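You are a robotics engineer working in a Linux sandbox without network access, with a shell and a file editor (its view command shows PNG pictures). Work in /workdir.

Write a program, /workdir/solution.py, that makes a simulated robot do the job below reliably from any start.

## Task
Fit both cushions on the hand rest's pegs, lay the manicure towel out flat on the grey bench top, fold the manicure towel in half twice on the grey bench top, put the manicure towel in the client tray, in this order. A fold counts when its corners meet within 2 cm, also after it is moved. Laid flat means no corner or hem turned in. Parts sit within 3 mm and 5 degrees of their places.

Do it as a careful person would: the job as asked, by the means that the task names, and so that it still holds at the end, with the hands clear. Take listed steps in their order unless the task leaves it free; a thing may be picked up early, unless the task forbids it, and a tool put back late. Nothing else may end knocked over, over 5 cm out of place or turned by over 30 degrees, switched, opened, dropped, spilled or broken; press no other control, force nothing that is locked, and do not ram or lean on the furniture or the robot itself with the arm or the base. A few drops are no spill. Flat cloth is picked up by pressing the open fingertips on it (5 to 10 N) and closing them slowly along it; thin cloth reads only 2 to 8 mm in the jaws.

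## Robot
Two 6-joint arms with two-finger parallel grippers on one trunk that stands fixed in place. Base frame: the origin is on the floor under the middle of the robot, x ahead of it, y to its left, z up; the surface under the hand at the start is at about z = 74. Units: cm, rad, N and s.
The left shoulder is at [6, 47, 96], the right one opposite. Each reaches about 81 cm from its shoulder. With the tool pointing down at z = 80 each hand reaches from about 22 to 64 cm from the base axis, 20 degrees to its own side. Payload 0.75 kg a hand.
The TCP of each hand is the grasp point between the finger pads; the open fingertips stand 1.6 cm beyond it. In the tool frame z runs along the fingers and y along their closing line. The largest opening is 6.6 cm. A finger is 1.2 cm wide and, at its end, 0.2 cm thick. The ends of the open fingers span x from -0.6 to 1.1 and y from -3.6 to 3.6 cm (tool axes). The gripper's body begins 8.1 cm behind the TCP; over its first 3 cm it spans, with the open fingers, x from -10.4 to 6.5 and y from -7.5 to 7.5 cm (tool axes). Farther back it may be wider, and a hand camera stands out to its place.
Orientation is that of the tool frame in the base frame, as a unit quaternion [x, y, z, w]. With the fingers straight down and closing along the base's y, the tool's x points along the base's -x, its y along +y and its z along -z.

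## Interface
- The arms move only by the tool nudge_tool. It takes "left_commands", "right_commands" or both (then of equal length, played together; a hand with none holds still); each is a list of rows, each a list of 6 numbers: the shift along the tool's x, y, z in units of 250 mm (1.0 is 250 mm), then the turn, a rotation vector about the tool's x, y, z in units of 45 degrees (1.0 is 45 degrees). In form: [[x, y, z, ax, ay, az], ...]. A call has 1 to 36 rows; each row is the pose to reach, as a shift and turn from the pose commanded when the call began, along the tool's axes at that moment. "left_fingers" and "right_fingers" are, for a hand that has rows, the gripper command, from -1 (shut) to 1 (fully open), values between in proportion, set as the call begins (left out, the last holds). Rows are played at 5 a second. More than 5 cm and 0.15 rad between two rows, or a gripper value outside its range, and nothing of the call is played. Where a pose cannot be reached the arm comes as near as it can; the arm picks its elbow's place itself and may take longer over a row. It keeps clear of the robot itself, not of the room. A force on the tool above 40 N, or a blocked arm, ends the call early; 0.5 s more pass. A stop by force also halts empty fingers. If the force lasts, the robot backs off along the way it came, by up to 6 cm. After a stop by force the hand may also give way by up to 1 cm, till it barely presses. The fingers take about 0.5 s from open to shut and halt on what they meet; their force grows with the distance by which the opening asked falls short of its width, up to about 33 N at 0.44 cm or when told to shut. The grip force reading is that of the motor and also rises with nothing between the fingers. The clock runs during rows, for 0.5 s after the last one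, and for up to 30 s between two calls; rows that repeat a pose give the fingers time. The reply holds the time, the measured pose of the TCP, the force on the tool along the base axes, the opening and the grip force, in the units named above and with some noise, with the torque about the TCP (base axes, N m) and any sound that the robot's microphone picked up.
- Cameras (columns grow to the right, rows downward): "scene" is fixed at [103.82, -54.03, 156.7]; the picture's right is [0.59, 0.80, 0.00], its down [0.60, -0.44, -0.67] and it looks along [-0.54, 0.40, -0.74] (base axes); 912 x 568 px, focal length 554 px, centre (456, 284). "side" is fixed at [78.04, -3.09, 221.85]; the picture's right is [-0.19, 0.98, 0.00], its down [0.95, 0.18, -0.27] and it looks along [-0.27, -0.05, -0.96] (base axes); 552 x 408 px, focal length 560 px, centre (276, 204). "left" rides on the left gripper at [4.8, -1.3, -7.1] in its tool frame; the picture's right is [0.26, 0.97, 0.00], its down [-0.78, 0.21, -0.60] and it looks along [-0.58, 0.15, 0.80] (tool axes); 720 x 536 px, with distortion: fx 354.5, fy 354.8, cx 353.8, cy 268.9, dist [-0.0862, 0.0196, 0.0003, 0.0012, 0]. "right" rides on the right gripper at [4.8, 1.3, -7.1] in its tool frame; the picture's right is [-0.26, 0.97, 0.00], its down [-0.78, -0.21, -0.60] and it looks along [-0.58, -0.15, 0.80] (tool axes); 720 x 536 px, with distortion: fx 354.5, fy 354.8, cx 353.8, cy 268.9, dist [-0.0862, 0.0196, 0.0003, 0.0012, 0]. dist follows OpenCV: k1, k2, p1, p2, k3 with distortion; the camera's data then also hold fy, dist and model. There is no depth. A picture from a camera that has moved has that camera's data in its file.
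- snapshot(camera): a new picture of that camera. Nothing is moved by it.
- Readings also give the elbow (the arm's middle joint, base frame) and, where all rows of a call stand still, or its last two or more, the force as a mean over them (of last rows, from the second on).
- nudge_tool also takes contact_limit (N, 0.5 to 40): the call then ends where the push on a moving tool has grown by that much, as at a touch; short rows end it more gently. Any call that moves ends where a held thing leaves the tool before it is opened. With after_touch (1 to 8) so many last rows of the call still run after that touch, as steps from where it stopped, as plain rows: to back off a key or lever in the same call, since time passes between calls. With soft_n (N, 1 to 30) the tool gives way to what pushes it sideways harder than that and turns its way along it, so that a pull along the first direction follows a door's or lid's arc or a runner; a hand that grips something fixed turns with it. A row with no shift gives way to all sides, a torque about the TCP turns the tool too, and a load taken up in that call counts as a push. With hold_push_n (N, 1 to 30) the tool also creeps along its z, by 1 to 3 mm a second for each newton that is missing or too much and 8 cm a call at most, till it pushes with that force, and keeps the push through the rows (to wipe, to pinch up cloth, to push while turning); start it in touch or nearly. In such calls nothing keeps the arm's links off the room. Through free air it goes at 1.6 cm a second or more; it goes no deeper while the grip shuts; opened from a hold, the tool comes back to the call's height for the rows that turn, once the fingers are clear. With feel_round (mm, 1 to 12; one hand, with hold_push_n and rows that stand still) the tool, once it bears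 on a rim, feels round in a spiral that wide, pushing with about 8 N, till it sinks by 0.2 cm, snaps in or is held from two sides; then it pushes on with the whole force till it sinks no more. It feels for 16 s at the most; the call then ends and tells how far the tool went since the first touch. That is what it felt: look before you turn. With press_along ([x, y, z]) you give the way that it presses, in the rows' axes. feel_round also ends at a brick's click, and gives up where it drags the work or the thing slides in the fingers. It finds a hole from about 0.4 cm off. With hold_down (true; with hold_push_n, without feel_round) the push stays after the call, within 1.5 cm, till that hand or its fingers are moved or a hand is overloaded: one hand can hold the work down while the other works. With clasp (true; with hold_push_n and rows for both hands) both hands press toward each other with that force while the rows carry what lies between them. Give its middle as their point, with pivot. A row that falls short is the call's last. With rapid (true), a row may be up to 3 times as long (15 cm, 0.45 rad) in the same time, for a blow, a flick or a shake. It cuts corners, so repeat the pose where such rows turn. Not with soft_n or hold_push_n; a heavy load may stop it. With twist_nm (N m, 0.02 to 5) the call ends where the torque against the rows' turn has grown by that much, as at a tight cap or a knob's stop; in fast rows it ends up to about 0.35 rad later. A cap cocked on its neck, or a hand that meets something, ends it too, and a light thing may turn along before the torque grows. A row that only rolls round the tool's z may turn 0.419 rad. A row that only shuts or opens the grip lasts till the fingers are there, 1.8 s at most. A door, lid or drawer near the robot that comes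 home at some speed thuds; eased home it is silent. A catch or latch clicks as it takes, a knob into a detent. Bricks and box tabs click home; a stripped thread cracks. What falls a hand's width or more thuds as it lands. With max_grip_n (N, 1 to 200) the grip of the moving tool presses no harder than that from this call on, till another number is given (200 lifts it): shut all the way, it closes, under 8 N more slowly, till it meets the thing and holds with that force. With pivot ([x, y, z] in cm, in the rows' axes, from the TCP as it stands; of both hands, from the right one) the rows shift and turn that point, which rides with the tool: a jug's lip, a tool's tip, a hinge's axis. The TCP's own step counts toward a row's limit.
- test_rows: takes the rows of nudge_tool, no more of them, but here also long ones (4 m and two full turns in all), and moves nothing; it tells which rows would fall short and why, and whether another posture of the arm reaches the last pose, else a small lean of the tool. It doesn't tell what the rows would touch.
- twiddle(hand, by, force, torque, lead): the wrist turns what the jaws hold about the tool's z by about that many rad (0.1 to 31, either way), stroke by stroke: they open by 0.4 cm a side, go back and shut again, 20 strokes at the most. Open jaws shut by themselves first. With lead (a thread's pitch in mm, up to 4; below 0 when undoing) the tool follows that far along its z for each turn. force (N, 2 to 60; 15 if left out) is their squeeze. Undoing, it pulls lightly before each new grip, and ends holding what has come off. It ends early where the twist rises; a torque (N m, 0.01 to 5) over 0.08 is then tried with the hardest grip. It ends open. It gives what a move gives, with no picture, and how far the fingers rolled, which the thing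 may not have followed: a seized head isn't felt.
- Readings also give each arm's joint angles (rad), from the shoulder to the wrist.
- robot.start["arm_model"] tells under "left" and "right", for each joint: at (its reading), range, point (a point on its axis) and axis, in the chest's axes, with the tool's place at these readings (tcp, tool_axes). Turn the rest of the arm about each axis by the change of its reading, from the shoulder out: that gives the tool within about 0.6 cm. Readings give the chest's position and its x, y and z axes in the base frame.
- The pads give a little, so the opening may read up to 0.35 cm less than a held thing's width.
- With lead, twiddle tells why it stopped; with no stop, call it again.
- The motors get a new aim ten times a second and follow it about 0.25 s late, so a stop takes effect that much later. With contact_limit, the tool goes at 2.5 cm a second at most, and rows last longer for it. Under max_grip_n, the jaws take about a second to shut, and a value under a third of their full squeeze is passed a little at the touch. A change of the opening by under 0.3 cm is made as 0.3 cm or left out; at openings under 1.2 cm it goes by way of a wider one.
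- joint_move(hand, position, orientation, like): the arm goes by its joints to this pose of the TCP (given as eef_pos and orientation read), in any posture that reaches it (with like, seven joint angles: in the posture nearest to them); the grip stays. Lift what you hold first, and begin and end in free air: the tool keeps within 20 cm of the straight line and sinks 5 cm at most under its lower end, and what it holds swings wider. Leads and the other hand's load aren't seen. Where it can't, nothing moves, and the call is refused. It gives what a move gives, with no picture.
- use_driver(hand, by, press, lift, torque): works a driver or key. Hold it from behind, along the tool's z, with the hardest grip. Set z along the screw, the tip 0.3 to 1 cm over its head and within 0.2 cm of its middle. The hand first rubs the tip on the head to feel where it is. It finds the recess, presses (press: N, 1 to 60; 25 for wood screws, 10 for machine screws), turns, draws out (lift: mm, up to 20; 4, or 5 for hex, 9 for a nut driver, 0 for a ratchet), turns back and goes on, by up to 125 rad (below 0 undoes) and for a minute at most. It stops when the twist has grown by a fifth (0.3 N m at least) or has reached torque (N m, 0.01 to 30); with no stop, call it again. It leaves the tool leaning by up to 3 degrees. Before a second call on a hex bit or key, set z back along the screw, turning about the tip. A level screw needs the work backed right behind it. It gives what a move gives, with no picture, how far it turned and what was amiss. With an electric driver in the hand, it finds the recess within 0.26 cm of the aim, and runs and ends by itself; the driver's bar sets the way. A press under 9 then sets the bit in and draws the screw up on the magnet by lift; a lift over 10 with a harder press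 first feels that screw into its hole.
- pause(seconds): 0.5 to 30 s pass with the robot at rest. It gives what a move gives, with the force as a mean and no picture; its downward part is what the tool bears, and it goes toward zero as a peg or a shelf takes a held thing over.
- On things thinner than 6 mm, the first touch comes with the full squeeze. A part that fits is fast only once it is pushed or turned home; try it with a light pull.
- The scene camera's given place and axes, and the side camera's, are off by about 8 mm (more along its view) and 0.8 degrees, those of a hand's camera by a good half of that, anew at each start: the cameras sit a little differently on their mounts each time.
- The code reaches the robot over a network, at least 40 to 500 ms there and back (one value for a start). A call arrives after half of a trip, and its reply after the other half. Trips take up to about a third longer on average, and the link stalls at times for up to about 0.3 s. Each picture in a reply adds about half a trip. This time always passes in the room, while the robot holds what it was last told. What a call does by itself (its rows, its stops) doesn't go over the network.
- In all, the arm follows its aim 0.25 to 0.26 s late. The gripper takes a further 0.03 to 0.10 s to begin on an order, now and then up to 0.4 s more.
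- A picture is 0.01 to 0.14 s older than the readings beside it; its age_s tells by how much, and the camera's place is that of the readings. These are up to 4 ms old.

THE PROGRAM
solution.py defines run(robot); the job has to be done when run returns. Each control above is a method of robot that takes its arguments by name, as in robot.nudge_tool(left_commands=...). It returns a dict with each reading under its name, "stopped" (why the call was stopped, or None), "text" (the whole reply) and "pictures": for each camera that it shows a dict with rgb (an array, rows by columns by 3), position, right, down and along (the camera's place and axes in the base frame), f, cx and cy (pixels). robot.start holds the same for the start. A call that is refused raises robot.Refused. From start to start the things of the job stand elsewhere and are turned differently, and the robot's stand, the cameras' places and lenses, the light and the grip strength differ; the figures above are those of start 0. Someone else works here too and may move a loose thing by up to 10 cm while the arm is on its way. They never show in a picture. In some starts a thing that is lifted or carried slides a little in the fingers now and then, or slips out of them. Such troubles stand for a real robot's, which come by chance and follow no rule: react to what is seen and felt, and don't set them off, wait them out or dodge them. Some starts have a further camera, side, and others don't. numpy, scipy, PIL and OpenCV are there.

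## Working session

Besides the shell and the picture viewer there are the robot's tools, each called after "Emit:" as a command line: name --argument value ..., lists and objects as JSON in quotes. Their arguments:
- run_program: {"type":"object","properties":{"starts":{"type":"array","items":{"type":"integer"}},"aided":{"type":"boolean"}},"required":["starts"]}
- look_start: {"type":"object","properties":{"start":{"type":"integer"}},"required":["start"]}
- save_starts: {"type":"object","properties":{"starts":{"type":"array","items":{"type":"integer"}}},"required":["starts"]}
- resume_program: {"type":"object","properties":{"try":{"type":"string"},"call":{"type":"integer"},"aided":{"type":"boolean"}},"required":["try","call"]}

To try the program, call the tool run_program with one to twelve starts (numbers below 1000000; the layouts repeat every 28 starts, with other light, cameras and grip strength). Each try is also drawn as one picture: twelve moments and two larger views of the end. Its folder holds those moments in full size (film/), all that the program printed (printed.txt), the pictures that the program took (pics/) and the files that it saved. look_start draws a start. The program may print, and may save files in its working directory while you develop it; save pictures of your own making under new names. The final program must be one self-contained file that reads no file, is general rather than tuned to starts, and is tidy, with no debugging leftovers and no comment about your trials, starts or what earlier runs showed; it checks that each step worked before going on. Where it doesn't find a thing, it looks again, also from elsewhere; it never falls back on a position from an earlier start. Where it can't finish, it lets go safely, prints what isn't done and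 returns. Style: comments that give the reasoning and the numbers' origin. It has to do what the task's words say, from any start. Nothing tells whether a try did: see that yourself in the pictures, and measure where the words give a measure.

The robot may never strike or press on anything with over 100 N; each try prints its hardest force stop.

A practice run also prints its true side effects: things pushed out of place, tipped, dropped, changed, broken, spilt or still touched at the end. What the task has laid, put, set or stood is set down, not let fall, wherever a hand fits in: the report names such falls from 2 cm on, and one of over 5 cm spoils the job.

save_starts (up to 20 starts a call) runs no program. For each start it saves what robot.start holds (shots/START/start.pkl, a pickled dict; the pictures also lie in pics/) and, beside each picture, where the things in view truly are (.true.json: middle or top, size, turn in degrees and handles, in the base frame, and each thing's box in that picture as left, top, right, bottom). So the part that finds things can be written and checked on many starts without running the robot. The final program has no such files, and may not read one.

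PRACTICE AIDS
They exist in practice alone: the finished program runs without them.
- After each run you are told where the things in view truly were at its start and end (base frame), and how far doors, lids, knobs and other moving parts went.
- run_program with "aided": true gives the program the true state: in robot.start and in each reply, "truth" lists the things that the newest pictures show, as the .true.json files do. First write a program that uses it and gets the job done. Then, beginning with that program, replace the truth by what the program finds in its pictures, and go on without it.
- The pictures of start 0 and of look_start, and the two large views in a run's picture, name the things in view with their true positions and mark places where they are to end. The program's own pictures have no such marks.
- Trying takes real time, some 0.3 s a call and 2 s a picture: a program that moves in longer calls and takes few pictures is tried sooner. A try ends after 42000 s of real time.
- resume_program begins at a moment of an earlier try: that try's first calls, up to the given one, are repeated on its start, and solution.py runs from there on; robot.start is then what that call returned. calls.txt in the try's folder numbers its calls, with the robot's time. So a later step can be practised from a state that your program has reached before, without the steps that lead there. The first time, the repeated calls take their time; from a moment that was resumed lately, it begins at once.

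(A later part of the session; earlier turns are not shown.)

Emit:
run_program --starts '[101,104,106,109,112,116,119,126]' --aided false

```text
start 101: the program ran to its end; ended at 1339 s after 758 calls; force stops 1, the hardest at 40 N; side effects: none; picture: runs/095_start101/film.png
truly, at the start (base frame, cm): cushion middle [38.9, 39.9, 75.8], turned 84.0 degrees; cushion middle [36.6, 7.0, 75.8], turned -131.0 degrees; manicure towel middle [52.7, -11.7, 75.9], its own corners [[54.7, -3.0, 74.1], [42.6, -9.9, 74.7], [59.4, -19.3, 74.1], [55.6, -5.0, 76.1]], 25% lying open; grey bench top top [58.0, -10.0, 74.0], turned -90.0 degrees; tray top [48.6, -38.6, 74.4], turned -101.0 degrees; hand rest middle [54.0, 24.5, 77.1], turned -90.0 degrees; client tray middle [48.6, -38.6, 75.1], turned -101.0 degrees
truly, at the end (base frame, cm): cushion middle [54.0, 20.2, 80.8], turned -92.0 degrees; cushion middle [54.2, 29.1, 80.8], turned 88.0 degrees; manicure towel middle [47.4, -38.4, 74.8], its own corners [[40.6, -29.8, 75.2], [40.4, -29.4, 74.5], [40.6, -29.3, 74.6], [40.4, -29.6, 74.8]], 25% lying open; grey bench top top [58.0, -10.0, 74.0], turned -90.0 degrees; tray top [48.7, -38.9, 74.4], turned -103.0 degrees; client tray middle [48.7, -38.9, 75.1], turned -103.0 degrees; hand rest middle [54.1, 24.6, 77.1], turned -91.0 degrees
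Trying again: a move was stopped: stopped in row 9 (left hand): the force on the tool passed its limit at 40 N (the readings are from after the stop); the commanded pose is now the measured one
Folded twice; the corners show 0.3 cm apart.
In the tray; the corners show 0.4 cm apart.

start 104: the program ran to its end; ended at 1197 s after 611 calls; force stops 0; side effects: none; picture: runs/095_start104/film.png
truly, at the start (base frame, cm): cushion middle [36.1, 24.8, 75.8], turned 91.0 degrees; cushion middle [37.6, 4.5, 75.8], turned 2.0 degrees; manicure towel middle [40.0, -16.9, 76.1], its own corners [[40.9, -8.8, 74.1], [29.5, -14.5, 74.1], [45.6, -21.6, 74.1], [43.2, -10.3, 75.3]], 24% lying open; grey bench top top [53.0, -10.0, 74.0], turned -90.0 degrees; tray top [53.7, -35.9, 74.4], turned -86.0 degrees; hand rest middle [49.0, 24.5, 77.1], turned -90.0 degrees
truly, at the end (base frame, cm): cushion middle [49.2, 19.9, 80.8], turned 89.0 degrees; cushion middle [49.2, 28.9, 80.8], turned -90.0 degrees; manicure towel middle [51.0, -35.4, 74.8], its own corners [[42.6, -27.7, 74.6], [42.5, -28.1, 74.9], [42.9, -27.9, 74.9], [42.5, -27.8, 74.5]], 25% lying open; grey bench top top [53.0, -10.0, 74.0], turned -90.0 degrees; tray top [52.9, -36.0, 74.4], turned -95.0 degrees; hand rest middle [49.2, 24.4, 77.1], turned -90.0 degrees; client tray middle [52.9, -36.0, 75.1], turned -95.0 degrees
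Trying again: the cushion has been moved
Folded twice; the corners show 1.5 cm apart.
In the tray; the corners show 0.5 cm apart.

start 106: the program ran to its end; ended at 783 s after 483 calls; force stops 0; side effects: none; picture: runs/095_start106/film.png
truly, at the start (base frame, cm): cushion middle [33.2, 11.8, 75.8], turned -120.0 degrees; cushion middle [32.6, 28.6, 75.8], turned -8.0 degrees; manicure towel middle [38.3, -12.5, 75.7], its own corners [[35.8, -5.4, 74.1], [29.4, -18.4, 75.5], [43.2, -15.0, 74.1], [35.9, -5.9, 75.9]], 27% lying open; grey bench top top [53.0, -15.0, 74.0], turned -90.0 degrees; tray top [47.6, -45.9, 74.4], turned -100.0 degrees; hand rest middle [49.0, 19.5, 77.1], turned -90.0 degrees; client tray middle [47.6, -45.9, 75.1], turned -100.0 degrees
truly, at the end (base frame, cm): cushion middle [49.0, 14.9, 80.8], turned 90.0 degrees; cushion middle [49.0, 23.9, 80.8], turned -91.0 degrees; manicure towel middle [46.5, -45.8, 74.8], its own corners [[38.8, -37.2, 74.7], [38.9, -37.4, 75.3], [39.7, -37.0, 75.5], [38.8, -37.6, 74.5]], 27% lying open; grey bench top top [53.0, -15.0, 74.0], turned -90.0 degrees; tray top [47.5, -46.2, 74.4], turned -103.0 degrees; hand rest middle [49.0, 19.4, 77.1], turned -91.0 degrees; client tray middle [47.5, -46.2, 75.1], turned -103.0 degrees
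Folded twice; the corners show 1.3 cm apart.
In the tray; the corners show 1.2 cm apart.

start 109: the program ran to its end; ended at 832 s after 503 calls; force stops 0; side effects: none; picture: runs/095_start109/film.png
truly, at the start (base frame, cm): cushion middle [30.7, 44.5, 75.8], turned -107.0 degrees; cushion middle [31.0, 23.9, 75.8], turned -79.0 degrees; manicure towel middle [41.4, -10.0, 76.0], its own corners [[43.5, -3.9, 74.1], [31.5, -8.3, 74.1], [47.4, -16.0, 74.1], [43.8, -3.2, 76.6]], 23% lying open; grey bench top top [53.0, -5.0, 74.0], turned -90.0 degrees; tray top [46.9, -34.2, 74.4], turned -62.0 degrees; client tray middle [46.9, -34.2, 75.1], turned -62.0 degrees; hand rest middle [49.0, 29.5, 77.1], turned -90.0 degrees
truly, at the end (base frame, cm): cushion middle [49.0, 24.9, 80.8], turned 90.0 degrees; cushion middle [49.0, 34.0, 80.8], turned 89.0 degrees; manicure towel middle [48.7, -33.9, 74.9], its own corners [[60.3, -32.4, 75.0], [59.7, -34.5, 75.4], [59.5, -37.4, 75.0], [59.9, -35.9, 74.5]], 28% lying open; grey bench top top [53.0, -5.0, 74.0], turned -90.0 degrees; tray top [47.4, -34.3, 74.4], turned -60.0 degrees; hand rest middle [49.0, 29.5, 77.1], turned -90.0 degrees; client tray middle [47.4, -34.3, 75.1], turned -60.0 degrees
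Folded twice; the corners show 4.3 cm apart.
In the tray; the corners show 5.3 cm apart.
Not done: the towel is in the tray, but not folded neatly enough (the folded towel's corners lie 5.3 cm apart).

start 112: the program ran to its end; ended at 1430 s after 887 calls; force stops 0; side effects: none; picture: runs/095_start112/film.png
truly, at the start (base frame, cm): cushion middle [41.9, 29.2, 75.8], turned 138.0 degrees; cushion middle [49.0, 9.1, 75.8], turned -28.0 degrees; manicure towel middle [46.2, -9.8, 76.1], its own corners [[46.4, -2.0, 74.1], [36.1, -8.7, 74.1], [50.8, -13.9, 74.4], [48.3, -3.2, 77.5]], 23% lying open; grey bench top top [63.0, -10.0, 74.0], turned -90.0 degrees; tray top [50.3, -44.0, 74.4], turned -98.0 degrees; hand rest middle [59.0, 24.5, 77.1], turned -90.0 degrees; client tray middle [50.3, -44.0, 75.1], turned -98.0 degrees
truly, at the end (base frame, cm): cushion middle [59.2, 29.0, 80.8], turned 90.0 degrees; cushion middle [59.3, 20.0, 80.8], turned -90.0 degrees; manicure towel middle [51.2, -8.5, 74.3], its own corners [[64.8, 10.2, 74.1], [62.2, -28.2, 74.1], [44.5, -27.3, 74.2], [43.0, 11.7, 74.4]], 81% lying open; grey bench top top [63.0, -10.0, 74.0], turned -90.0 degrees; tray top [49.7, -43.4, 74.4], turned -105.0 degrees; client tray middle [49.7, -43.4, 75.1], turned -105.0 degrees; hand rest middle [59.2, 24.5, 77.1], turned -90.0 degrees
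Folded twice; the corners show 2.4 cm apart.
A mishap with the towel: the folded towel's corners lie 2.4 cm apart
A mishap with the towel: it has taken too long
Not done: the towel is not folded and in the tray (every attempt has gone wrong).

start 116: the program ran to its end; ended at 856 s after 529 calls; force stops 0; side effects: none; picture: runs/095_start116/film.png
truly, at the start (base frame, cm): cushion middle [39.2, 32.7, 75.8], turned -143.0 degrees; cushion middle [41.7, 12.3, 75.8], turned -164.0 degrees; manicure towel middle [41.4, -17.4, 76.0], its own corners [[40.7, -9.9, 74.1], [31.1, -18.6, 75.7], [49.8, -22.1, 74.1], [42.2, -10.0, 77.0]], 24% lying open; grey bench top top [58.0, -20.0, 74.0], turned -90.0 degrees; tray top [48.9, -59.7, 74.4], turned -74.0 degrees; hand rest middle [54.0, 14.5, 77.1], turned -90.0 degrees; client tray middle [48.9, -59.7, 75.1], turned -74.0 degrees
truly, at the end (base frame, cm): cushion middle [54.3, 18.2, 80.8], turned 89.0 degrees; cushion middle [54.2, 9.1, 80.8], turned 89.0 degrees; manicure towel middle [49.8, -19.9, 74.7], its own corners [[52.3, -42.5, 74.5], [40.2, -8.4, 74.3], [58.2, 0.6, 77.2], [37.0, -28.3, 74.6]], 48% lying open; grey bench top top [58.0, -20.0, 74.0], turned -90.0 degrees; tray top [48.3, -60.1, 74.4], turned -76.0 degrees; hand rest middle [54.3, 13.7, 77.1], turned -91.0 degrees; client tray middle [48.3, -60.1, 75.1], turned -76.0 degrees
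Trying again: the hand rest has been moved
A mishap with the towel: the towel has not opened out
Not done: the towel is not folded and in the tray (every attempt has gone wrong).

start 119: the program ran to its end; ended at 864 s after 515 calls; force stops 0; side effects: none; picture: runs/095_start119/film.png
truly, at the start (base frame, cm): cushion middle [32.0, 28.7, 75.8], turned -72.0 degrees; cushion middle [36.6, 6.5, 75.8], turned -4.0 degrees; manicure towel middle [37.4, -17.9, 76.1], its own corners [[38.6, -9.6, 74.1], [26.7, -15.4, 75.0], [45.4, -26.3, 74.1], [40.7, -11.5, 76.3]], 26% lying open; grey bench top top [48.0, -10.0, 74.0], turned -90.0 degrees; tray top [48.5, -47.3, 74.4], turned -93.0 degrees; hand rest middle [44.0, 24.5, 77.1], turned -90.0 degrees; client tray middle [48.5, -47.3, 75.1], turned -93.0 degrees
truly, at the end (base frame, cm): cushion middle [44.1, 19.9, 80.8], turned 89.0 degrees; cushion middle [44.2, 28.9, 80.8], turned -91.0 degrees; manicure towel middle [47.3, -47.0, 74.9], its own corners [[38.1, -39.8, 74.9], [37.4, -41.1, 75.0], [40.9, -37.5, 75.0], [39.5, -38.5, 74.5]], 28% lying open; grey bench top top [48.0, -10.0, 74.0], turned -90.0 degrees; tray top [48.9, -47.0, 74.4], turned -96.0 degrees; hand rest middle [44.1, 24.4, 77.1], turned -91.0 degrees; client tray middle [48.9, -47.0, 75.1], turned -96.0 degrees
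Trying again: the hand rest has been moved
Folded twice; the corners show 5.3 cm apart.
In the tray; the corners show 5.1 cm apart.
Not done: the towel is in the tray, but not folded neatly enough (the folded towel's corners lie 5.1 cm apart).

start 126: the program ran to its end; ended at 777 s after 462 calls; force stops 0; side effects: none; picture: runs/095_start126/film.png
truly, at the start (base frame, cm): cushion middle [30.4, 45.4, 75.8], turned -99.0 degrees; cushion middle [31.5, 12.8, 75.8], turned 128.0 degrees; manicure towel middle [34.5, -4.7, 75.8], its own corners [[36.3, 2.1, 74.1], [24.9, -1.0, 75.3], [41.0, -12.9, 74.1], [38.4, 1.3, 76.1]], 23% lying open; grey bench top top [43.0, -5.0, 74.0], turned -90.0 degrees; tray top [41.3, -44.5, 74.4], turned -80.0 degrees; hand rest middle [39.0, 29.5, 77.1], turned -90.0 degrees
truly, at the end (base frame, cm): cushion middle [39.0, 24.9, 80.8], turned 90.0 degrees; cushion middle [39.0, 33.9, 80.8], turned 90.0 degrees; manicure towel middle [24.3, -41.6, 75.1], its own corners [[15.9, -34.7, 74.5], [16.7, -33.8, 74.4], [17.1, -33.9, 74.6], [18.5, -35.8, 74.1]], 24% lying open; grey bench top top [43.0, -5.0, 74.0], turned -90.0 degrees; tray top [41.7, -44.4, 74.4], turned -81.0 degrees; hand rest middle [39.0, 29.5, 77.1], turned -90.0 degrees; client tray middle [41.7, -44.4, 75.1], turned -81.0 degrees
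Folded twice; the corners show 0.9 cm apart.
A mishap with the towel: the towel's layers do not lie on each other
Not done: the towel is not folded and in the tray (every attempt has gone wrong).
```

```bash
cd /workdir; ls runs/095_start109 runs/095_start109/film | head -40; ls runs/095_start109/pics | wc -l; tail -n 3 runs/095_start*/printed.txt | cut -c1-200
```

```text
runs/095_start109:
calls.txt
film
film.png
pics
printed.txt
solution.py

runs/095_start109/film:
00_0s.png
01_35s.png
02_74s.png
03_116s.png
04_151s.png
05_207s.png
06_302s.png
07_414s.png
08_513s.png
09_602s.png
10_741s.png
11_832s.png
162
==> runs/095_start101/printed.txt <==
Trying again: a move was stopped: stopped in row 9 (left hand): the force on the tool passed its limit at 40 N (the readings are from after the stop); the commanded pose is now the measured one
Folded twice; the corners show 0.3 cm apart.
In the tray; the corners show 0.4 cm apart.

==> runs/095_start104/printed.txt <==
Trying again: the cushion has been moved
Folded twice; the corners show 1.5 cm apart.
In the tray; the corners show 0.5 cm apart.

==> runs/095_start106/printed.txt <==
Folded twice; the corners show 1.3 cm apart.
In the tray; the corners show 1.2 cm apart.

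==> runs/095_start109/printed.txt <==
Folded twice; the corners show 4.3 cm apart.
In the tray; the corners show 5.3 cm apart.
Not done: the towel is in the tray, but not folded neatly enough (the folded towel's corners lie 5.3 cm apart).

==> runs/095_start112/printed.txt <==
A mishap with the towel: the folded towel's corners lie 2.4 cm apart
A mishap with the towel: it has taken too long
Not done: the towel is not folded and in the tray (every attempt has gone wrong).

==> runs/095_start116/printed.txt <==
Trying again: the hand rest has been moved
A mishap with the towel: the towel has not opened out
Not done: the towel is not folded and in the tray (every attempt has gone wrong).

==> runs/095_start119/printed.txt <==
Folded twice; the corners show 5.3 cm apart.
In the tray; the corners show 5.1 cm apart.
Not done: the towel is in the tray, but not folded neatly enough (the folded towel's corners lie 5.1 cm apart).

==> runs/095_start126/printed.txt <==
Folded twice; the corners show 0.9 cm apart.
A mishap with the towel: the towel's layers do not lie on each other
Not done: the towel is not folded and in the tray (every attempt has gone wrong).
```

View /workdir/runs/095_start126/film.png

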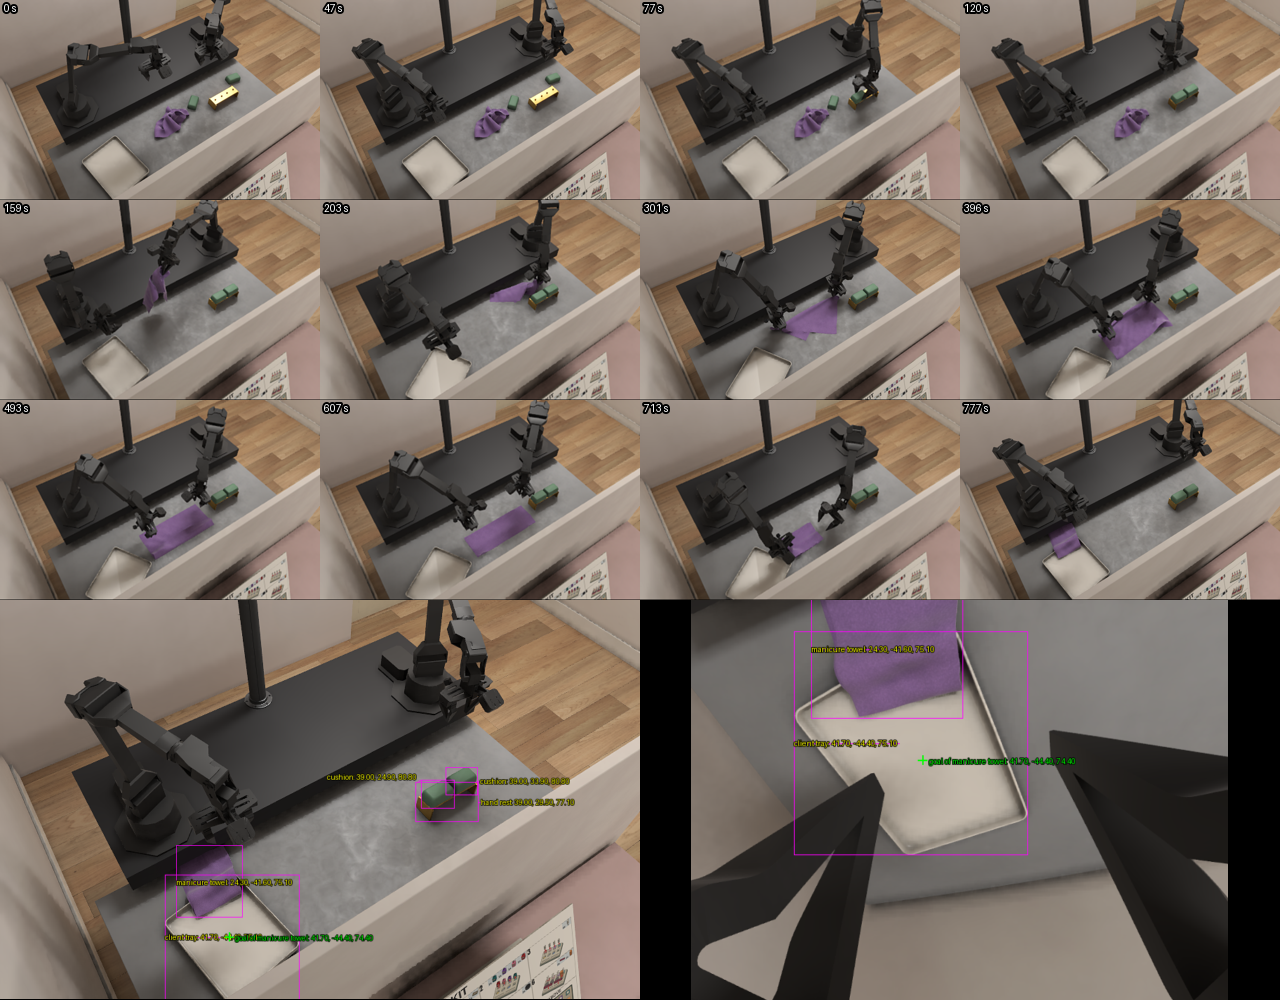

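```bash
cd /workdir; cat dev/dp.py; for s in 126 109 119 116 112; do echo == $s; grep snapshot runs/095_start$s/calls.txt | tail -n 22 | tr '\n' ';' | sed 's/ s snapshot//g'; echo; ls runs/095_start$s/pics/*.png | xargs -n1 basename | tail -n 26 | tr '\n' ' '; echo; done; cat dev/h.py dev/f.py
```

```text
# whole pictures with the towel mask's outlines: RUN:call:cam
exec(open('/workdir/dev/ld.py').read())
ims=[]; C={}
for a in sys.argv[2:]:
    run,n,cam=a.split(':')[:3]
    if run not in C: C[run]=load_run('/workdir/runs/'+run,'cush')[1]
    l=[l for l in C[run] if l['camera']==cam and l['n']<=int(n)][-1]
    v=vw(l); im=cv2.imread(l['file'])
    for c in v.contours('towel'): cv2.polylines(im,[c.astype(np.int32)],True,(0,255,0),1)
    im=cv2.resize(im,(720,536)); cv2.putText(im,a,(4,26),0,.9,(0,255,255),2); ims.append(im)
show(ims,int(sys.argv[1]),1800)
== 126
188 301.2;194 314.3;221 368.0;222 368.1;260 433.6;261 433.8;295 490.8;296 491.0;333 555.1;334 555.2;367 609.0;368 609.2;412 687.0;430 724.3;432 727.5;434 730.4;444 748.7;447 752.0;448 752.6;450 755.9;454 761.7;461 774.9;
185_right.png 187_right.png 190_right.png 218_scene.png 219_side.png 225_left.png 255_left.png 256_right.png 297_left.png 298_right.png 334_left.png 335_right.png 375_left.png 376_right.png 411_left.png 412_right.png 458_right.png 477_right.png 479_right.png 481_right.png 491_right.png 495_scene.png 496_side.png 498_right.png 502_scene.png 509_right.png 
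== 109
191 309.7;216 363.6;217 363.7;255 423.7;256 423.9;297 491.0;298 491.2;335 549.3;336 549.5;377 615.2;378 615.4;411 668.1;412 668.2;455 743.5;473 780.4;475 783.6;477 786.4;488 805.1;490 807.1;492 808.4;495 815.6;502 830.0;
184_right.png 187_right.png 214_scene.png 215_side.png 220_right.png 248_left.png 249_right.png 290_left.png 291_right.png 335_left.png 336_right.png 375_left.png 376_right.png 419_left.png 420_right.png 455_left.png 456_right.png 501_right.png 520_right.png 522_right.png 524_right.png 535_right.png 537_right.png 539_right.png 542_scene.png 549_right.png 
== 119
264 426.7;289 478.2;290 478.5;324 534.8;325 535.0;361 598.7;362 598.8;378 626.5;379 626.7;410 680.3;411 680.5;455 757.7;473 795.1;475 798.5;477 801.7;488 821.8;490 824.2;492 825.6;497 832.9;504 844.4;507 849.2;514 861.1;
259_right.png 262_right.png 290_scene.png 291_side.png 297_left.png 324_left.png 325_right.png 361_left.png 362_right.png 400_left.png 401_right.png 418_left.png 419_right.png 452_left.png 453_right.png 499_right.png 518_right.png 520_right.png 522_right.png 533_right.png 536_right.png 538_right.png 543_scene.png 550_right.png 553_scene.png 560_right.png 
== 116
300 442.0;303 446.4;318 479.1;320 483.4;323 488.5;347 538.0;348 538.3;353 548.0;379 606.5;380 606.9;414 665.5;415 665.9;458 736.7;459 737.0;501 804.7;502 805.0;505 811.7;507 815.3;510 820.6;517 834.3;521 841.5;528 852.9;
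313_scene.png 320_right.png 323_scene.png 330_right.png 333_scene.png 336_left.png 352_right.png 354_right.png 357_right.png 383_scene.png 384_side.png 389_right.png 417_left.png 418_right.png 453_left.png 454_right.png 499_left.png 500_right.png 544_left.png 545_right.png 548_scene.png 550_right.png 553_scene.png 560_right.png 564_scene.png 571_right.png 
== 112
535 866.9;536 867.0;576 932.8;577 932.9;611 987.4;612 987.5;650 1050.8;651 1050.9;686 1106.6;687 1106.7;723 1167.5;724 1167.6;763 1228.0;764 1228.1;802 1291.6;803 1291.7;838 1346.9;839 1347.0;874 1408.8;876 1411.3;879 1416.6;886 1427.3;
526_right.png 552_scene.png 553_side.png 558_right.png 584_left.png 585_right.png 626_left.png 627_right.png 662_left.png 663_right.png 703_left.png 704_right.png 740_left.png 741_right.png 778_left.png 779_right.png 819_left.png 820_right.png 859_left.png 860_right.png 895_left.png 896_right.png 932_scene.png 934_right.png 937_scene.png 944_right.png 
# dev harness
import pickle,time,base64,traceback
np.set_printoptions(precision=2,suppress=True,linewidth=200)
_TIMES=open('times.txt','w')
class Counter:
    def __init__(s,robot,n=0,start=None):
        s.r=robot; s.n=n; s.start=start or robot.start; s.Refused=robot.Refused; s.last=robot.start; s.truth={}; s.log=[]
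    def __getattr__(s,k):
        f=getattr(s.r,k)
        def g(**a):
            s.n+=1; w=time.time(); r=f(**a); s.last=r; s.t=r.get('time',s.__dict__.get('t',0)); print(s.n,k,'%.1f %.1f'%(s.t,time.time()-w),file=_TIMES,flush=True)
            if r.get('stopped') and not a.get('feel_round'): print(f'   [{s.n}] STOP',r['stopped'])
            for key in r:
                if 'out of reach' in key: print(f'   [{s.n}]',key)
            for l in r['text'].splitlines():
                if 'sound' in l or 'heard' in l: print(f'   [{s.n}]',l)
            for t in r.get('truth',[]) or []: s.truth[t['name'] if 'name' in t else str(t)[:20]]=t
            return r
        return g
_look=Rig.look
LOOKS=[]
def _look2(self,camera):
    v=_look(self,camera)
    LOOKS.append(dict(n=self.robot.n,camera=camera,pose=tuple(v.pose),given=tuple(v.given),grey=v.grey,truth=self.robot.last.get('truth'),hands={h:tuple(self.pose(h)) for h in HANDS},opening={h:self.arms[h].opening for h in HANDS}))
    pickle.dump(LOOKS,open('looks.pkl','wb'))
    return v
Rig.look=_look2
def checkpoint(rig,name,**extra):
    n=rig.robot.n
    st=dict(n=n,values=rig.values,greys=rig.greys,fixed=rig.fixed_cameras,extra=extra,
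      more={k:v for k,v in rig.__dict__.items() if k not in ('robot','arms','fixed_cameras','priors','sightings','greys','values','first_views')},
      arms={h:{k:(('P',)+tuple(v) if isinstance(v,Pose) else v) for k,v in a.__dict__.items()} for h,a in rig.arms.items()})
    pickle.dump(st,open(f'cp_{name}.pkl','wb')); name.isdigit() or log(f'== checkpoint {name} call {n}')
def restore(robot,blob):
    st=pickle.loads(base64.b64decode(blob)); rig=Rig.__new__(Rig)
    rig.robot=Counter(robot,st['n']); rig.values=st['values']; rig.greys=st['greys']; rig.fixed_cameras=st['fixed']; rig.priors={}; rig.sightings=[]; rig.arms={}
    rig.__dict__.update(st['more'])
    for h,d in st['arms'].items():
        a=Arm.__new__(Arm); a.__dict__.update({k:(Pose(*v[1:]) if isinstance(v,tuple) and len(v) and isinstance(v[0],str) else v) for k,v in d.items()}); rig.arms[h]=a
    for h,a in rig.arms.items(): a.errors=rig.values[h+' joints']
    return rig,st['extra']
def show_cal(rig):
    for k,v in rig.values.items(): log(k,np.degrees(v) if 'joints' in k else (np.r_[v[:3],np.degrees(v[3:])] if len(v)==6 else np.r_[v[:2],np.degrees(v[2])]))
    log('res',np.array([np.median(abs(f(rig.values,1))) for _,f in rig.sightings]))
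_LOG=open('log.txt','w')
def log(*a): print(*a,file=_LOG,flush=True)
def things(rig,name): return [t for t in (rig.robot.last.get('truth') or []) if t['name']==name]

def guarded(f):
    def g(robot):
        try: f(robot)
        except Exception as e: log(traceback.format_exc()); print('EXC',repr(e))
    return g
def tw(rig,tag='',cam='scene'):
    v=rig.look(cam); t=things(rig,'manicure towel')
    if t: log(tag,'n',rig.robot.n,'corners',t[0]['own_corners'],'open',t[0]['lies_open'],'top',t[0]['top_z'],'jaws',[rig.arms[h].opening for h in HANDS],'tips',rig.tips('left'),rig.tips('right'))
    checkpoint(rig,str(rig.robot.n))
    return np.array(t[0]['own_corners']) if t else None
import copy
def probe(rig,paths):
    arms=copy.deepcopy(rig.arms)
    call={h+'_commands':rig.rows(h,p) for h,p in paths.items()}
    rig.arms=arms
    r=rig.robot.r.test_rows(**call); return r['text'] if isinstance(r,dict) else r
_T0=time.time()
def clock(rig,tag=''): log('clock',tag,'wall %.0f sim %.0f n %d'%(time.time()-_T0,getattr(rig.robot,'__dict__').get('t',0),rig.robot.n))
# dev wrapper for the whole job
def dist(c): return np.array([norm(c[i]-c[j]) for i,j in ((0,3),(1,2),(0,1),(3,2),(0,2),(1,3))])
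def tw(rig,tag='',cam='scene'):
    rig.look(cam); t=things(rig,'manicure towel'); y=things(rig,'client tray')
    head='%s n%d t%.0f w%.0f jaws %.2f %.2f'%(tag,rig.robot.n,rig.robot.__dict__.get('t',0),time.time()-_T0,*[rig.arms[h].opening for h in HANDS])
    if t and 'own_corners' in t[0]:
        c=np.array(t[0]['own_corners']); c2=c-[0,0,74]
        head+=' | '+' '.join('(%.1f %.1f %.1f)'%tuple(p) for p in c2)+' open %s top %.1f'%(t[0]['lies_open'],t[0]['top_z']-74)
        if dist(c).min()<6: head+=' D '+' '.join('%.2f'%d for d in dist(c))
    if y and tag in('tray aside','end'): head+=' tray '+str({k:v for k,v in y[0].items() if k in('centre','middle','turn','yaw','yaw_deg','turn_deg')})
    log(head)
OVER=[0,0]
class Abort(Exception): pass
def start_over(rig,room,trouble):
    log('OVER',trouble); tw(rig,'over'); OVER[0]+=1
    if OVER[0]>OVER[1]: raise Abort()
def reroom(d):
    r=Room.__new__(Room); r.__dict__.update(d); return r
_run=run
@guarded
def run(robot): _run(Counter(robot))
_ss=survey_sheet; _NS=[0]; LIMIT=[1000]
def survey_sheet(rig,place,**k):
    r=_ss(rig,place,**k); _NS[0]+=1
    if rig.robot.__dict__.get('t',0)>LIMIT[0]-200 and r[2]!=[]: raise Abort()
    return r
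_fp=fit_patch; _LAST=[0]
def fit_patch(*a,**k): _LAST[0]=_fp(*a,**k); return _LAST[0]
def lenient(f):
    def g(*a):
        try: return f(*a)
        except Failed as e:
            log('IGNORED',e)
            if _LAST[0].flaw>4: raise
            return _LAST[0]
    return g
survey_strip=lenient(survey_strip); survey_packet=lenient(survey_packet)
def start_over(rig,room,trouble):
    log('OVER',trouble); tw(rig,'over')
    if rig.robot.__dict__.get('t',0)>LIMIT[0]-520: raise Abort()
```

```bash
cd /workdir; cat > dev/pp.py <<'EOF'
# raw pictures: COLS RUN:name,name,...
import sys,cv2,numpy as np,glob
ims=[]
for a in sys.argv[2:]:
    run,names=a.split(':')
    for n in names.split(','):
        f=glob.glob(f'/workdir/runs/{run}/pics/{n}_*.png')[0] if n.isdigit() else glob.glob(f'/workdir/runs/{run}/film/{n[1:]}_*.png')[0]
        im=cv2.resize(cv2.imread(f),(720,536)); cv2.putText(im,run[-3:]+':'+n,(4,30),0,1.1,(0,255,255),2); ims.append(im)
cols=int(sys.argv[1]); w=1800//cols; h=w*536//720; o=[cv2.resize(i,(w,h),interpolation=cv2.INTER_AREA) for i in ims]; o+=[o[0]*0]*(-len(o)%cols)
cv2.imwrite('/workdir/v/a.png',np.vstack([np.hstack(o[i:i+cols]) for i in range(0,len(o),cols)]))
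EOF
python3 dev/pp.py 4 095_start126:458,477,479,481,491,495,496,498; cp v/a.png v/b.png; python3 dev/pp.py 4 095_start109:455,456,501,520 095_start119:452,453,499,518; sed -n 428,452p runs/095_start126/calls.txt | tr '\n' ';'
```

```text
428 721.4 s nudge_tool;429 724.2 s nudge_tool;430 724.3 s snapshot;431 727.4 s nudge_tool;432 727.5 s snapshot;433 730.3 s nudge_tool;434 730.4 s snapshot;435 732.7 s nudge_tool;436 733.7 s nudge_tool;437 735.7 s nudge_tool;438 737.1 s nudge_tool;439 741.4 s nudge_tool;440 742.8 s nudge_tool;441 744.4 s nudge_tool;442 746.0 s nudge_tool;443 748.6 s nudge_tool;444 748.7 s snapshot;445 749.9 s nudge_tool;446 752.0 s nudge_tool;447 752.0 s snapshot;448 752.6 s snapshot;449 755.8 s nudge_tool;450 755.9 s snapshot;451 759.2 s nudge_tool;452 760.8 s nudge_tool;
```

View /workdir/v/b.png

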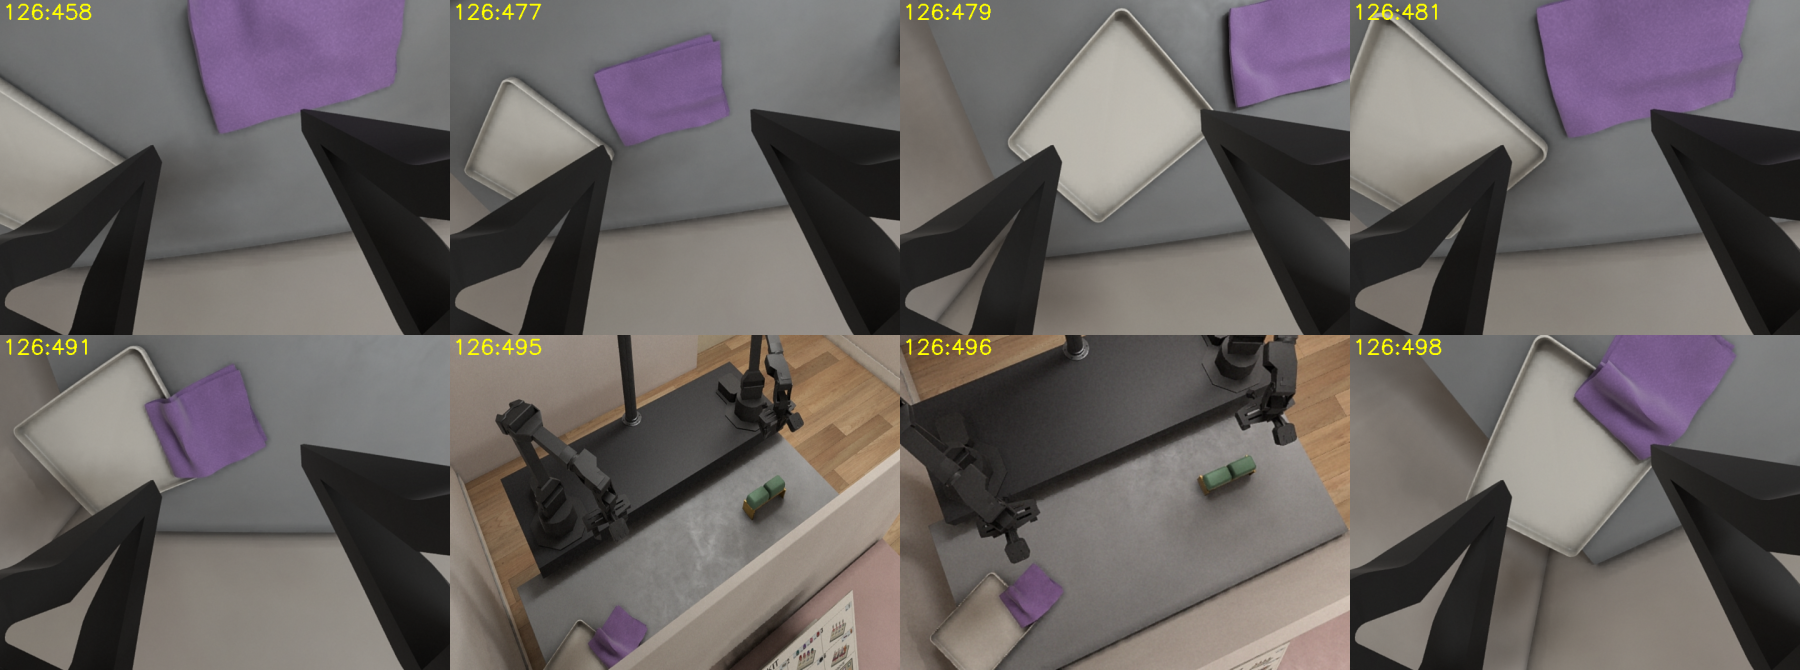

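View /workdir/v/a.png

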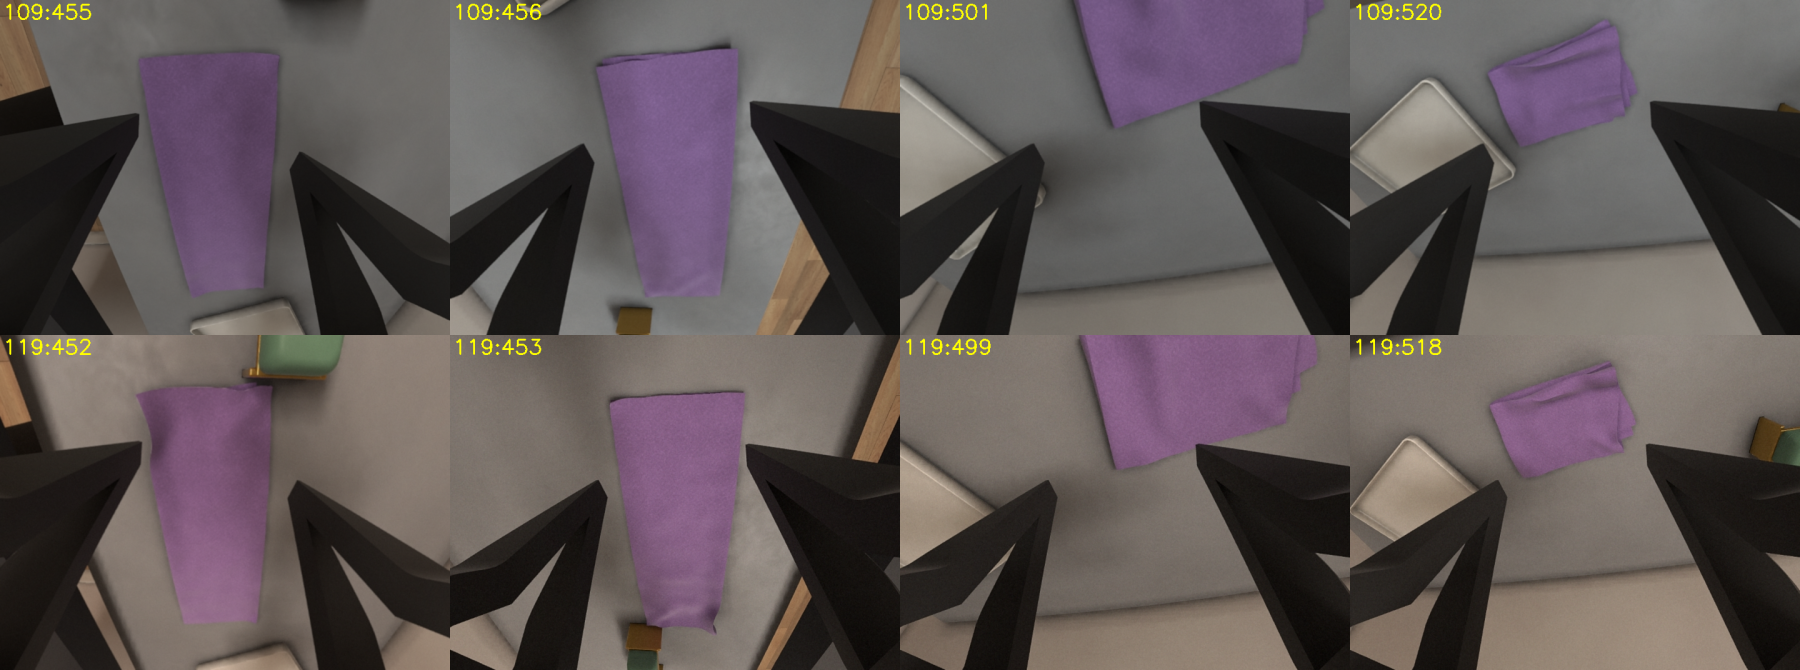

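```bash
cd /workdir; python3 - <<'EOF'
import glob,re
for f in sorted(glob.glob('runs/0[6-9]*/log.txt')):
    L=open(f).read().splitlines()
    for i,l in enumerate(L):
        if l.startswith('  hover') and i+1<len(L) and "shut ('left', 'right')" in L[i+1]:
            pk=[x for x in L[i:i+30] if ' D ' in x and ('packet' in x or 'laid' in x)]
            hang=[x for x in L[i:i+8] if 'hanging' in x]
            pr=[x for x in L[max(0,i-6):i] if 'press right' in x]
            print(f[5:-8],l.strip(),L[i+1].split(')')[1],'| hang',hang[0].split('jaws')[1][:11] if hang else '', '| D',pk[0].split(' D ')[1] if pk else '', '|',pr[-1][13:] if pr else '')
EOF
python3 dev/pp.py 4 095_start116:383,417,418,453,454,499,500,544,545,548; cp v/a.png v/b.png; ls runs/095_start112/pics/*.png | xargs -n1 basename | sed -n '60,200p' | tr '\n' ' '; echo;  ls runs/095_start101/pics/*.png | xargs -n1 basename | tr '\n' ' '
```

```text
078_start0 hover 0.52  [0.0, 0.29] | hang  | D 0.65 0.77 0.79 1.11 0.64 1.43 |  [-0.1   0.08  0.7 ] level 0.6 roll 0.3 head 1 lean 20
078_start0 hover 0.37  [0.38, 0.38] | hang  0.38 0.38  | D 0.65 0.77 0.79 1.11 0.64 1.43 |  [-0.07  0.03  0.69] level 0.4 roll 0.6 head -2 lean 20
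078_start5 hover 0.50  [0.31, 0.48] | hang  0.31 0.46  | D 0.96 0.50 1.90 1.45 2.37 1.02 |  [0.04 0.12 0.58] level 0.1 roll 0.3 head -0 lean 10
079_start10 hover 0.42  [0.45, 0.37] | hang  0.34 0.35  | D 1.09 0.85 1.42 1.20 2.27 0.36 |  [0.04 0.07 0.47] level 0.5 roll 0.3 head -1 lean 10
079_start28 hover 0.48  [0.28, 0.3] | hang  0.26 0.30  | D 1.85 0.94 2.55 2.16 3.32 1.22 |  [0.   0.01 0.58] level 0.4 roll 0.5 head 0 lean 15
079_start4 hover 0.49  [0.39, 0.48] | hang  0.33 0.48  | D 0.98 1.57 1.42 1.68 1.16 2.39 |  [0.07 0.02 0.45] level 0.5 roll 0.8 head -0 lean 5
080_start1 hover 0.35  [0.4, 0.66] | hang  | D 1.61 0.58 3.15 3.26 3.12 3.52 |  [0.02 0.06 0.58] level 0.6 roll 0.7 head 1 lean 10
080_start1 hover 0.53  [0.26, 0.46] | hang  | D 1.61 0.58 3.15 3.26 3.12 3.52 |  [0.02 0.04 0.54] level 0.7 roll 0.8 head 1 lean 10
080_start1 hover 0.47  [0.63, 0.36] | hang  0.26 0.36  | D 1.61 0.58 3.15 3.26 3.12 3.52 |  [0.   0.02 0.57] level 0.6 roll 0.6 head -2 lean 10
080_start14 hover 0.39  [0.29, 0.41] | hang  | D  |  [0.08 0.11 1.04] level 0.2 roll 0.3 head -0 lean 20
080_start14 hover 0.66  [0.38, 0.3] | hang  | D 2.62 0.64 3.57 1.58 3.97 1.04 |  [-0.    0.05  1.04] level 0.3 roll 0.0 head -3 lean 20
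080_start14 hover 0.75  [0.34, 0.26] | hang  | D 2.62 0.64 3.57 1.58 3.97 1.04 |  [0.   0.1  1.05] level 0.1 roll 0.4 head -3 lean 20
080_start14 hover 0.45  [0.35, 0.34] | hang  0.34 0.34  | D 2.62 0.64 3.57 1.58 3.97 1.04 |  [0.1  0.09 1.06] level -0.1 roll 0.1 head -2 lean 20
080_start43 hover 0.34  [0.34, 0.24] | hang  | D  |  [ 0.08 -0.05  0.56] level 0.4 roll 0.3 head 3 lean 5
080_start43 hover 0.56  [0.24, 1.09] | hang  | D  |  [-0.02 -0.    0.52] level 0.7 roll 0.5 head -3 lean 0
080_start43 hover 0.58  [0.27, 0.24] | hang  | D  |  [ 0.   -0.03  0.52] level 0.8 roll 0.6 head -7 lean 0
080_start43 hover 0.58  [0.27, 0.37] | hang  | D  |  [ 0.05 -0.04  0.5 ] level 0.5 roll 0.6 head -9 lean 0
080_start47 hover 0.43  [0.36, 0.86] | hang  | D  |  [ 0.03 -0.05  0.52] level -0.2 roll -0.2 head 1 lean 0
080_start47 hover 0.45  [0.36, 0.86] | hang  | D  |  [0.04 0.01 0.52] level 0.2 roll 0.4 head -1 lean 0
080_start47 hover 0.52  [0.33, 0.92] | hang  | D  |  [-0.02  0.06  0.53] level 0.3 roll 0.4 head -6 lean 5
080_start47 hover 0.37  [0.3, 0.4] | hang  | D  |  [0.02 0.11 0.57] level -0.0 roll -0.1 head -10 lean 10
080_start7 hover 0.39  [0.3, 0.33] | hang  | D 3.09 0.90 2.42 0.73 2.94 1.39 |  [-0.06 -0.01  0.51] level 0.7 roll 0.4 head -1 lean 5
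080_start7 hover 0.45  [0.85, 0.55] | hang  0.81 0.55  | D 3.09 0.90 2.42 0.73 2.94 1.39 |  [-0.06  0.    0.51] level 0.4 roll 0.1 head -2 lean 0
081_start10 hover 0.63  [0.32, 0.26] | hang  | D 1.45 2.70 1.61 1.08 1.68 2.95 |  [ 0.12 -0.02  0.44] level 0.1 roll -0.2 head -1 lean 10
081_start10 hover 0.46  [0.29, 0.38] | hang  0.29 0.38  | D 1.45 2.70 1.61 1.08 1.68 2.95 |  [0.06 0.04 0.43] level 0.3 roll 0.1 head -6 lean 10
082_start10 hover 0.40  [0.38, 0.35] | hang  0.32 0.35  | D 1.98 0.94 1.14 0.93 1.68 1.73 |  [0.12 0.05 0.45] level 0.4 roll 0.3 head -1 lean 10
083_start10 hover 0.37  [0.43, 0.32] | hang  0.35 0.30  | D 0.92 1.97 2.35 1.71 2.22 1.64 |  [0.05 0.04 0.46] level 0.5 roll 0.7 head -1 lean 10
084_start10 hover 0.35  [0.45, 0.3] | hang  0.35 0.30  | D 1.26 1.63 1.12 1.10 2.28 1.10 |  [0.05 0.08 0.45] level 0.3 roll 0.2 head -1 lean 10
085_start10 hover 0.35  [0.45, 0.3] | hang  0.35 0.30  | D 1.42 1.49 0.91 0.67 2.05 0.82 |  [0.05 0.08 0.45] level 0.3 roll 0.2 head -1 lean 10
086_start56 hover 0.43  [0.32, 0.48] | hang  0.32 0.48  | D 1.55 2.17 1.62 2.03 1.10 2.98 |  [-0.03  0.08  0.47] level 0.3 roll 0.3 head -1 lean 20
086_start60 hover 0.39  [0.3, 0.35] | hang  0.30 0.30  | D 1.19 1.42 0.64 1.53 1.23 1.82 |  [0.07 0.02 0.67] level 0.6 roll 0.5 head 2 lean 10
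086_start64 hover 0.35  [0.0, 0.31] | hang  | D  |  [ 0.1  -0.    0.62] level -0.3 roll -0.1 head 1 lean 15
089_start62 hover 0.43  [0.38, 0.34] | hang  0.32 0.34  | D 2.97 0.46 2.33 1.39 2.66 1.22 |  [-0.    0.05  0.67] level 0.1 roll 0.5 head 1 lean 15
089_start67 hover 0.35  [0.29, 0.4] | hang  0.29 0.33  | D 1.76 1.46 2.28 0.62 1.91 2.01 |  [-0.03  0.03  0.77] level 0.5 roll 0.7 head 0 lean 15
089_start69 hover 0.46  [0.35, 0.26] | hang  0.35 0.26  | D 10.92 11.29 0.62 1.55 11.01 11.27 |  [0.11 0.02 0.79] level 0.0 roll 0.1 head 2 lean 15
089_start76 hover 0.42  [0.66, 0.36] | hang  0.36 0.36  | D 1.97 1.38 1.37 0.73 2.38 1.42 |  [0.05 0.02 0.4 ] level -0.1 roll -0.0 head 1 lean 0
089_start78 hover 0.44  [0.38, 0.7] | hang  0.35 0.51  | D 1.71 1.21 1.68 0.86 1.12 1.94 |  [-0.    0.02  0.65] level 0.7 roll 0.9 head -0 lean 10
089_start79 hover 0.52  [0.34, 0.57] | hang  0.34 0.55  | D 1.21 2.48 1.24 1.29 1.54 2.14 |  [-0.   -0.08  0.74] level 0.6 roll 0.4 head 2 lean 10
271_right.png 299_left.png 300_right.png 342_left.png 343_right.png 376_left.png 377_right.png 424_right.png 444_right.png 447_scene.png 450_left.png 468_right.png 471_scene.png 474_right.png 477_scene.png 480_left.png 494_right.png 498_right.png 503_scene.png 506_left.png 520_right.png 523_right.png 526_right.png 552_scene.png 553_side.png 558_right.png 584_left.png 585_right.png 626_left.png 627_right.png 662_left.png 663_right.png 703_left.png 704_right.png 740_left.png 741_right.png 778_left.png 779_right.png 819_left.png 820_right.png 859_left.png 860_right.png 895_left.png 896_right.png 932_scene.png 934_right.png 937_scene.png 944_right.png 
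000_left.png 000_right.png 000_scene.png 000_side.png 004_left.png 006_left.png 009_left.png 011_left.png 014_left.png 016_left.png 018_left.png 021_left.png 026_right.png 029_right.png 031_right.png 033_right.png 036_right.png 039_scene.png 040_side.png 041_scene.png 043_left.png 046_left.png 048_left.png 054_left.png 059_left.png 060_scene.png 066_left.png 072_left.png 075_left.png 076_scene.png 078_left.png 081_left.png 083_left.png 089_left.png 094_left.png 095_scene.png 125_left.png 127_left.png 128_scene.png 130_left.png 132_left.png 134_left.png 140_left.png 145_left.png 146_scene.png 169_left.png 170_scene.png 189_left.png 190_scene.png 209_left.png 215_left.png 217_left.png 219_scene.png 220_side.png 221_scene.png 222_scene.png 223_side.png 225_right.png 227_scene.png 228_scene.png 231_right.png 251_scene.png 254_left.png 270_right.png 273_right.png 277_scene.png 278_side.png 281_right.png 284_scene.png 291_right.png 294_scene.png 297_left.png 314_right.png 316_right.png 320_right.png 346_scene.png 347_side.png 353_left.png 368_left.png 395_left.png 396_right.png 435_left.png 436_right.png 472_left.png 473_right.png 514_left.png 515_right.png 533_left.png 534_right.png 568_left.png 569_right.png 607_left.png 608_right.png 642_left.png 643_right.png 685_left.png 686_right.png 719_left.png 720_right.png 762_right.png 781_right.png 783_right.png 785_right.png 796_right.png 798_right.png 800_right.png 804_scene.png 811_right.png 
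```

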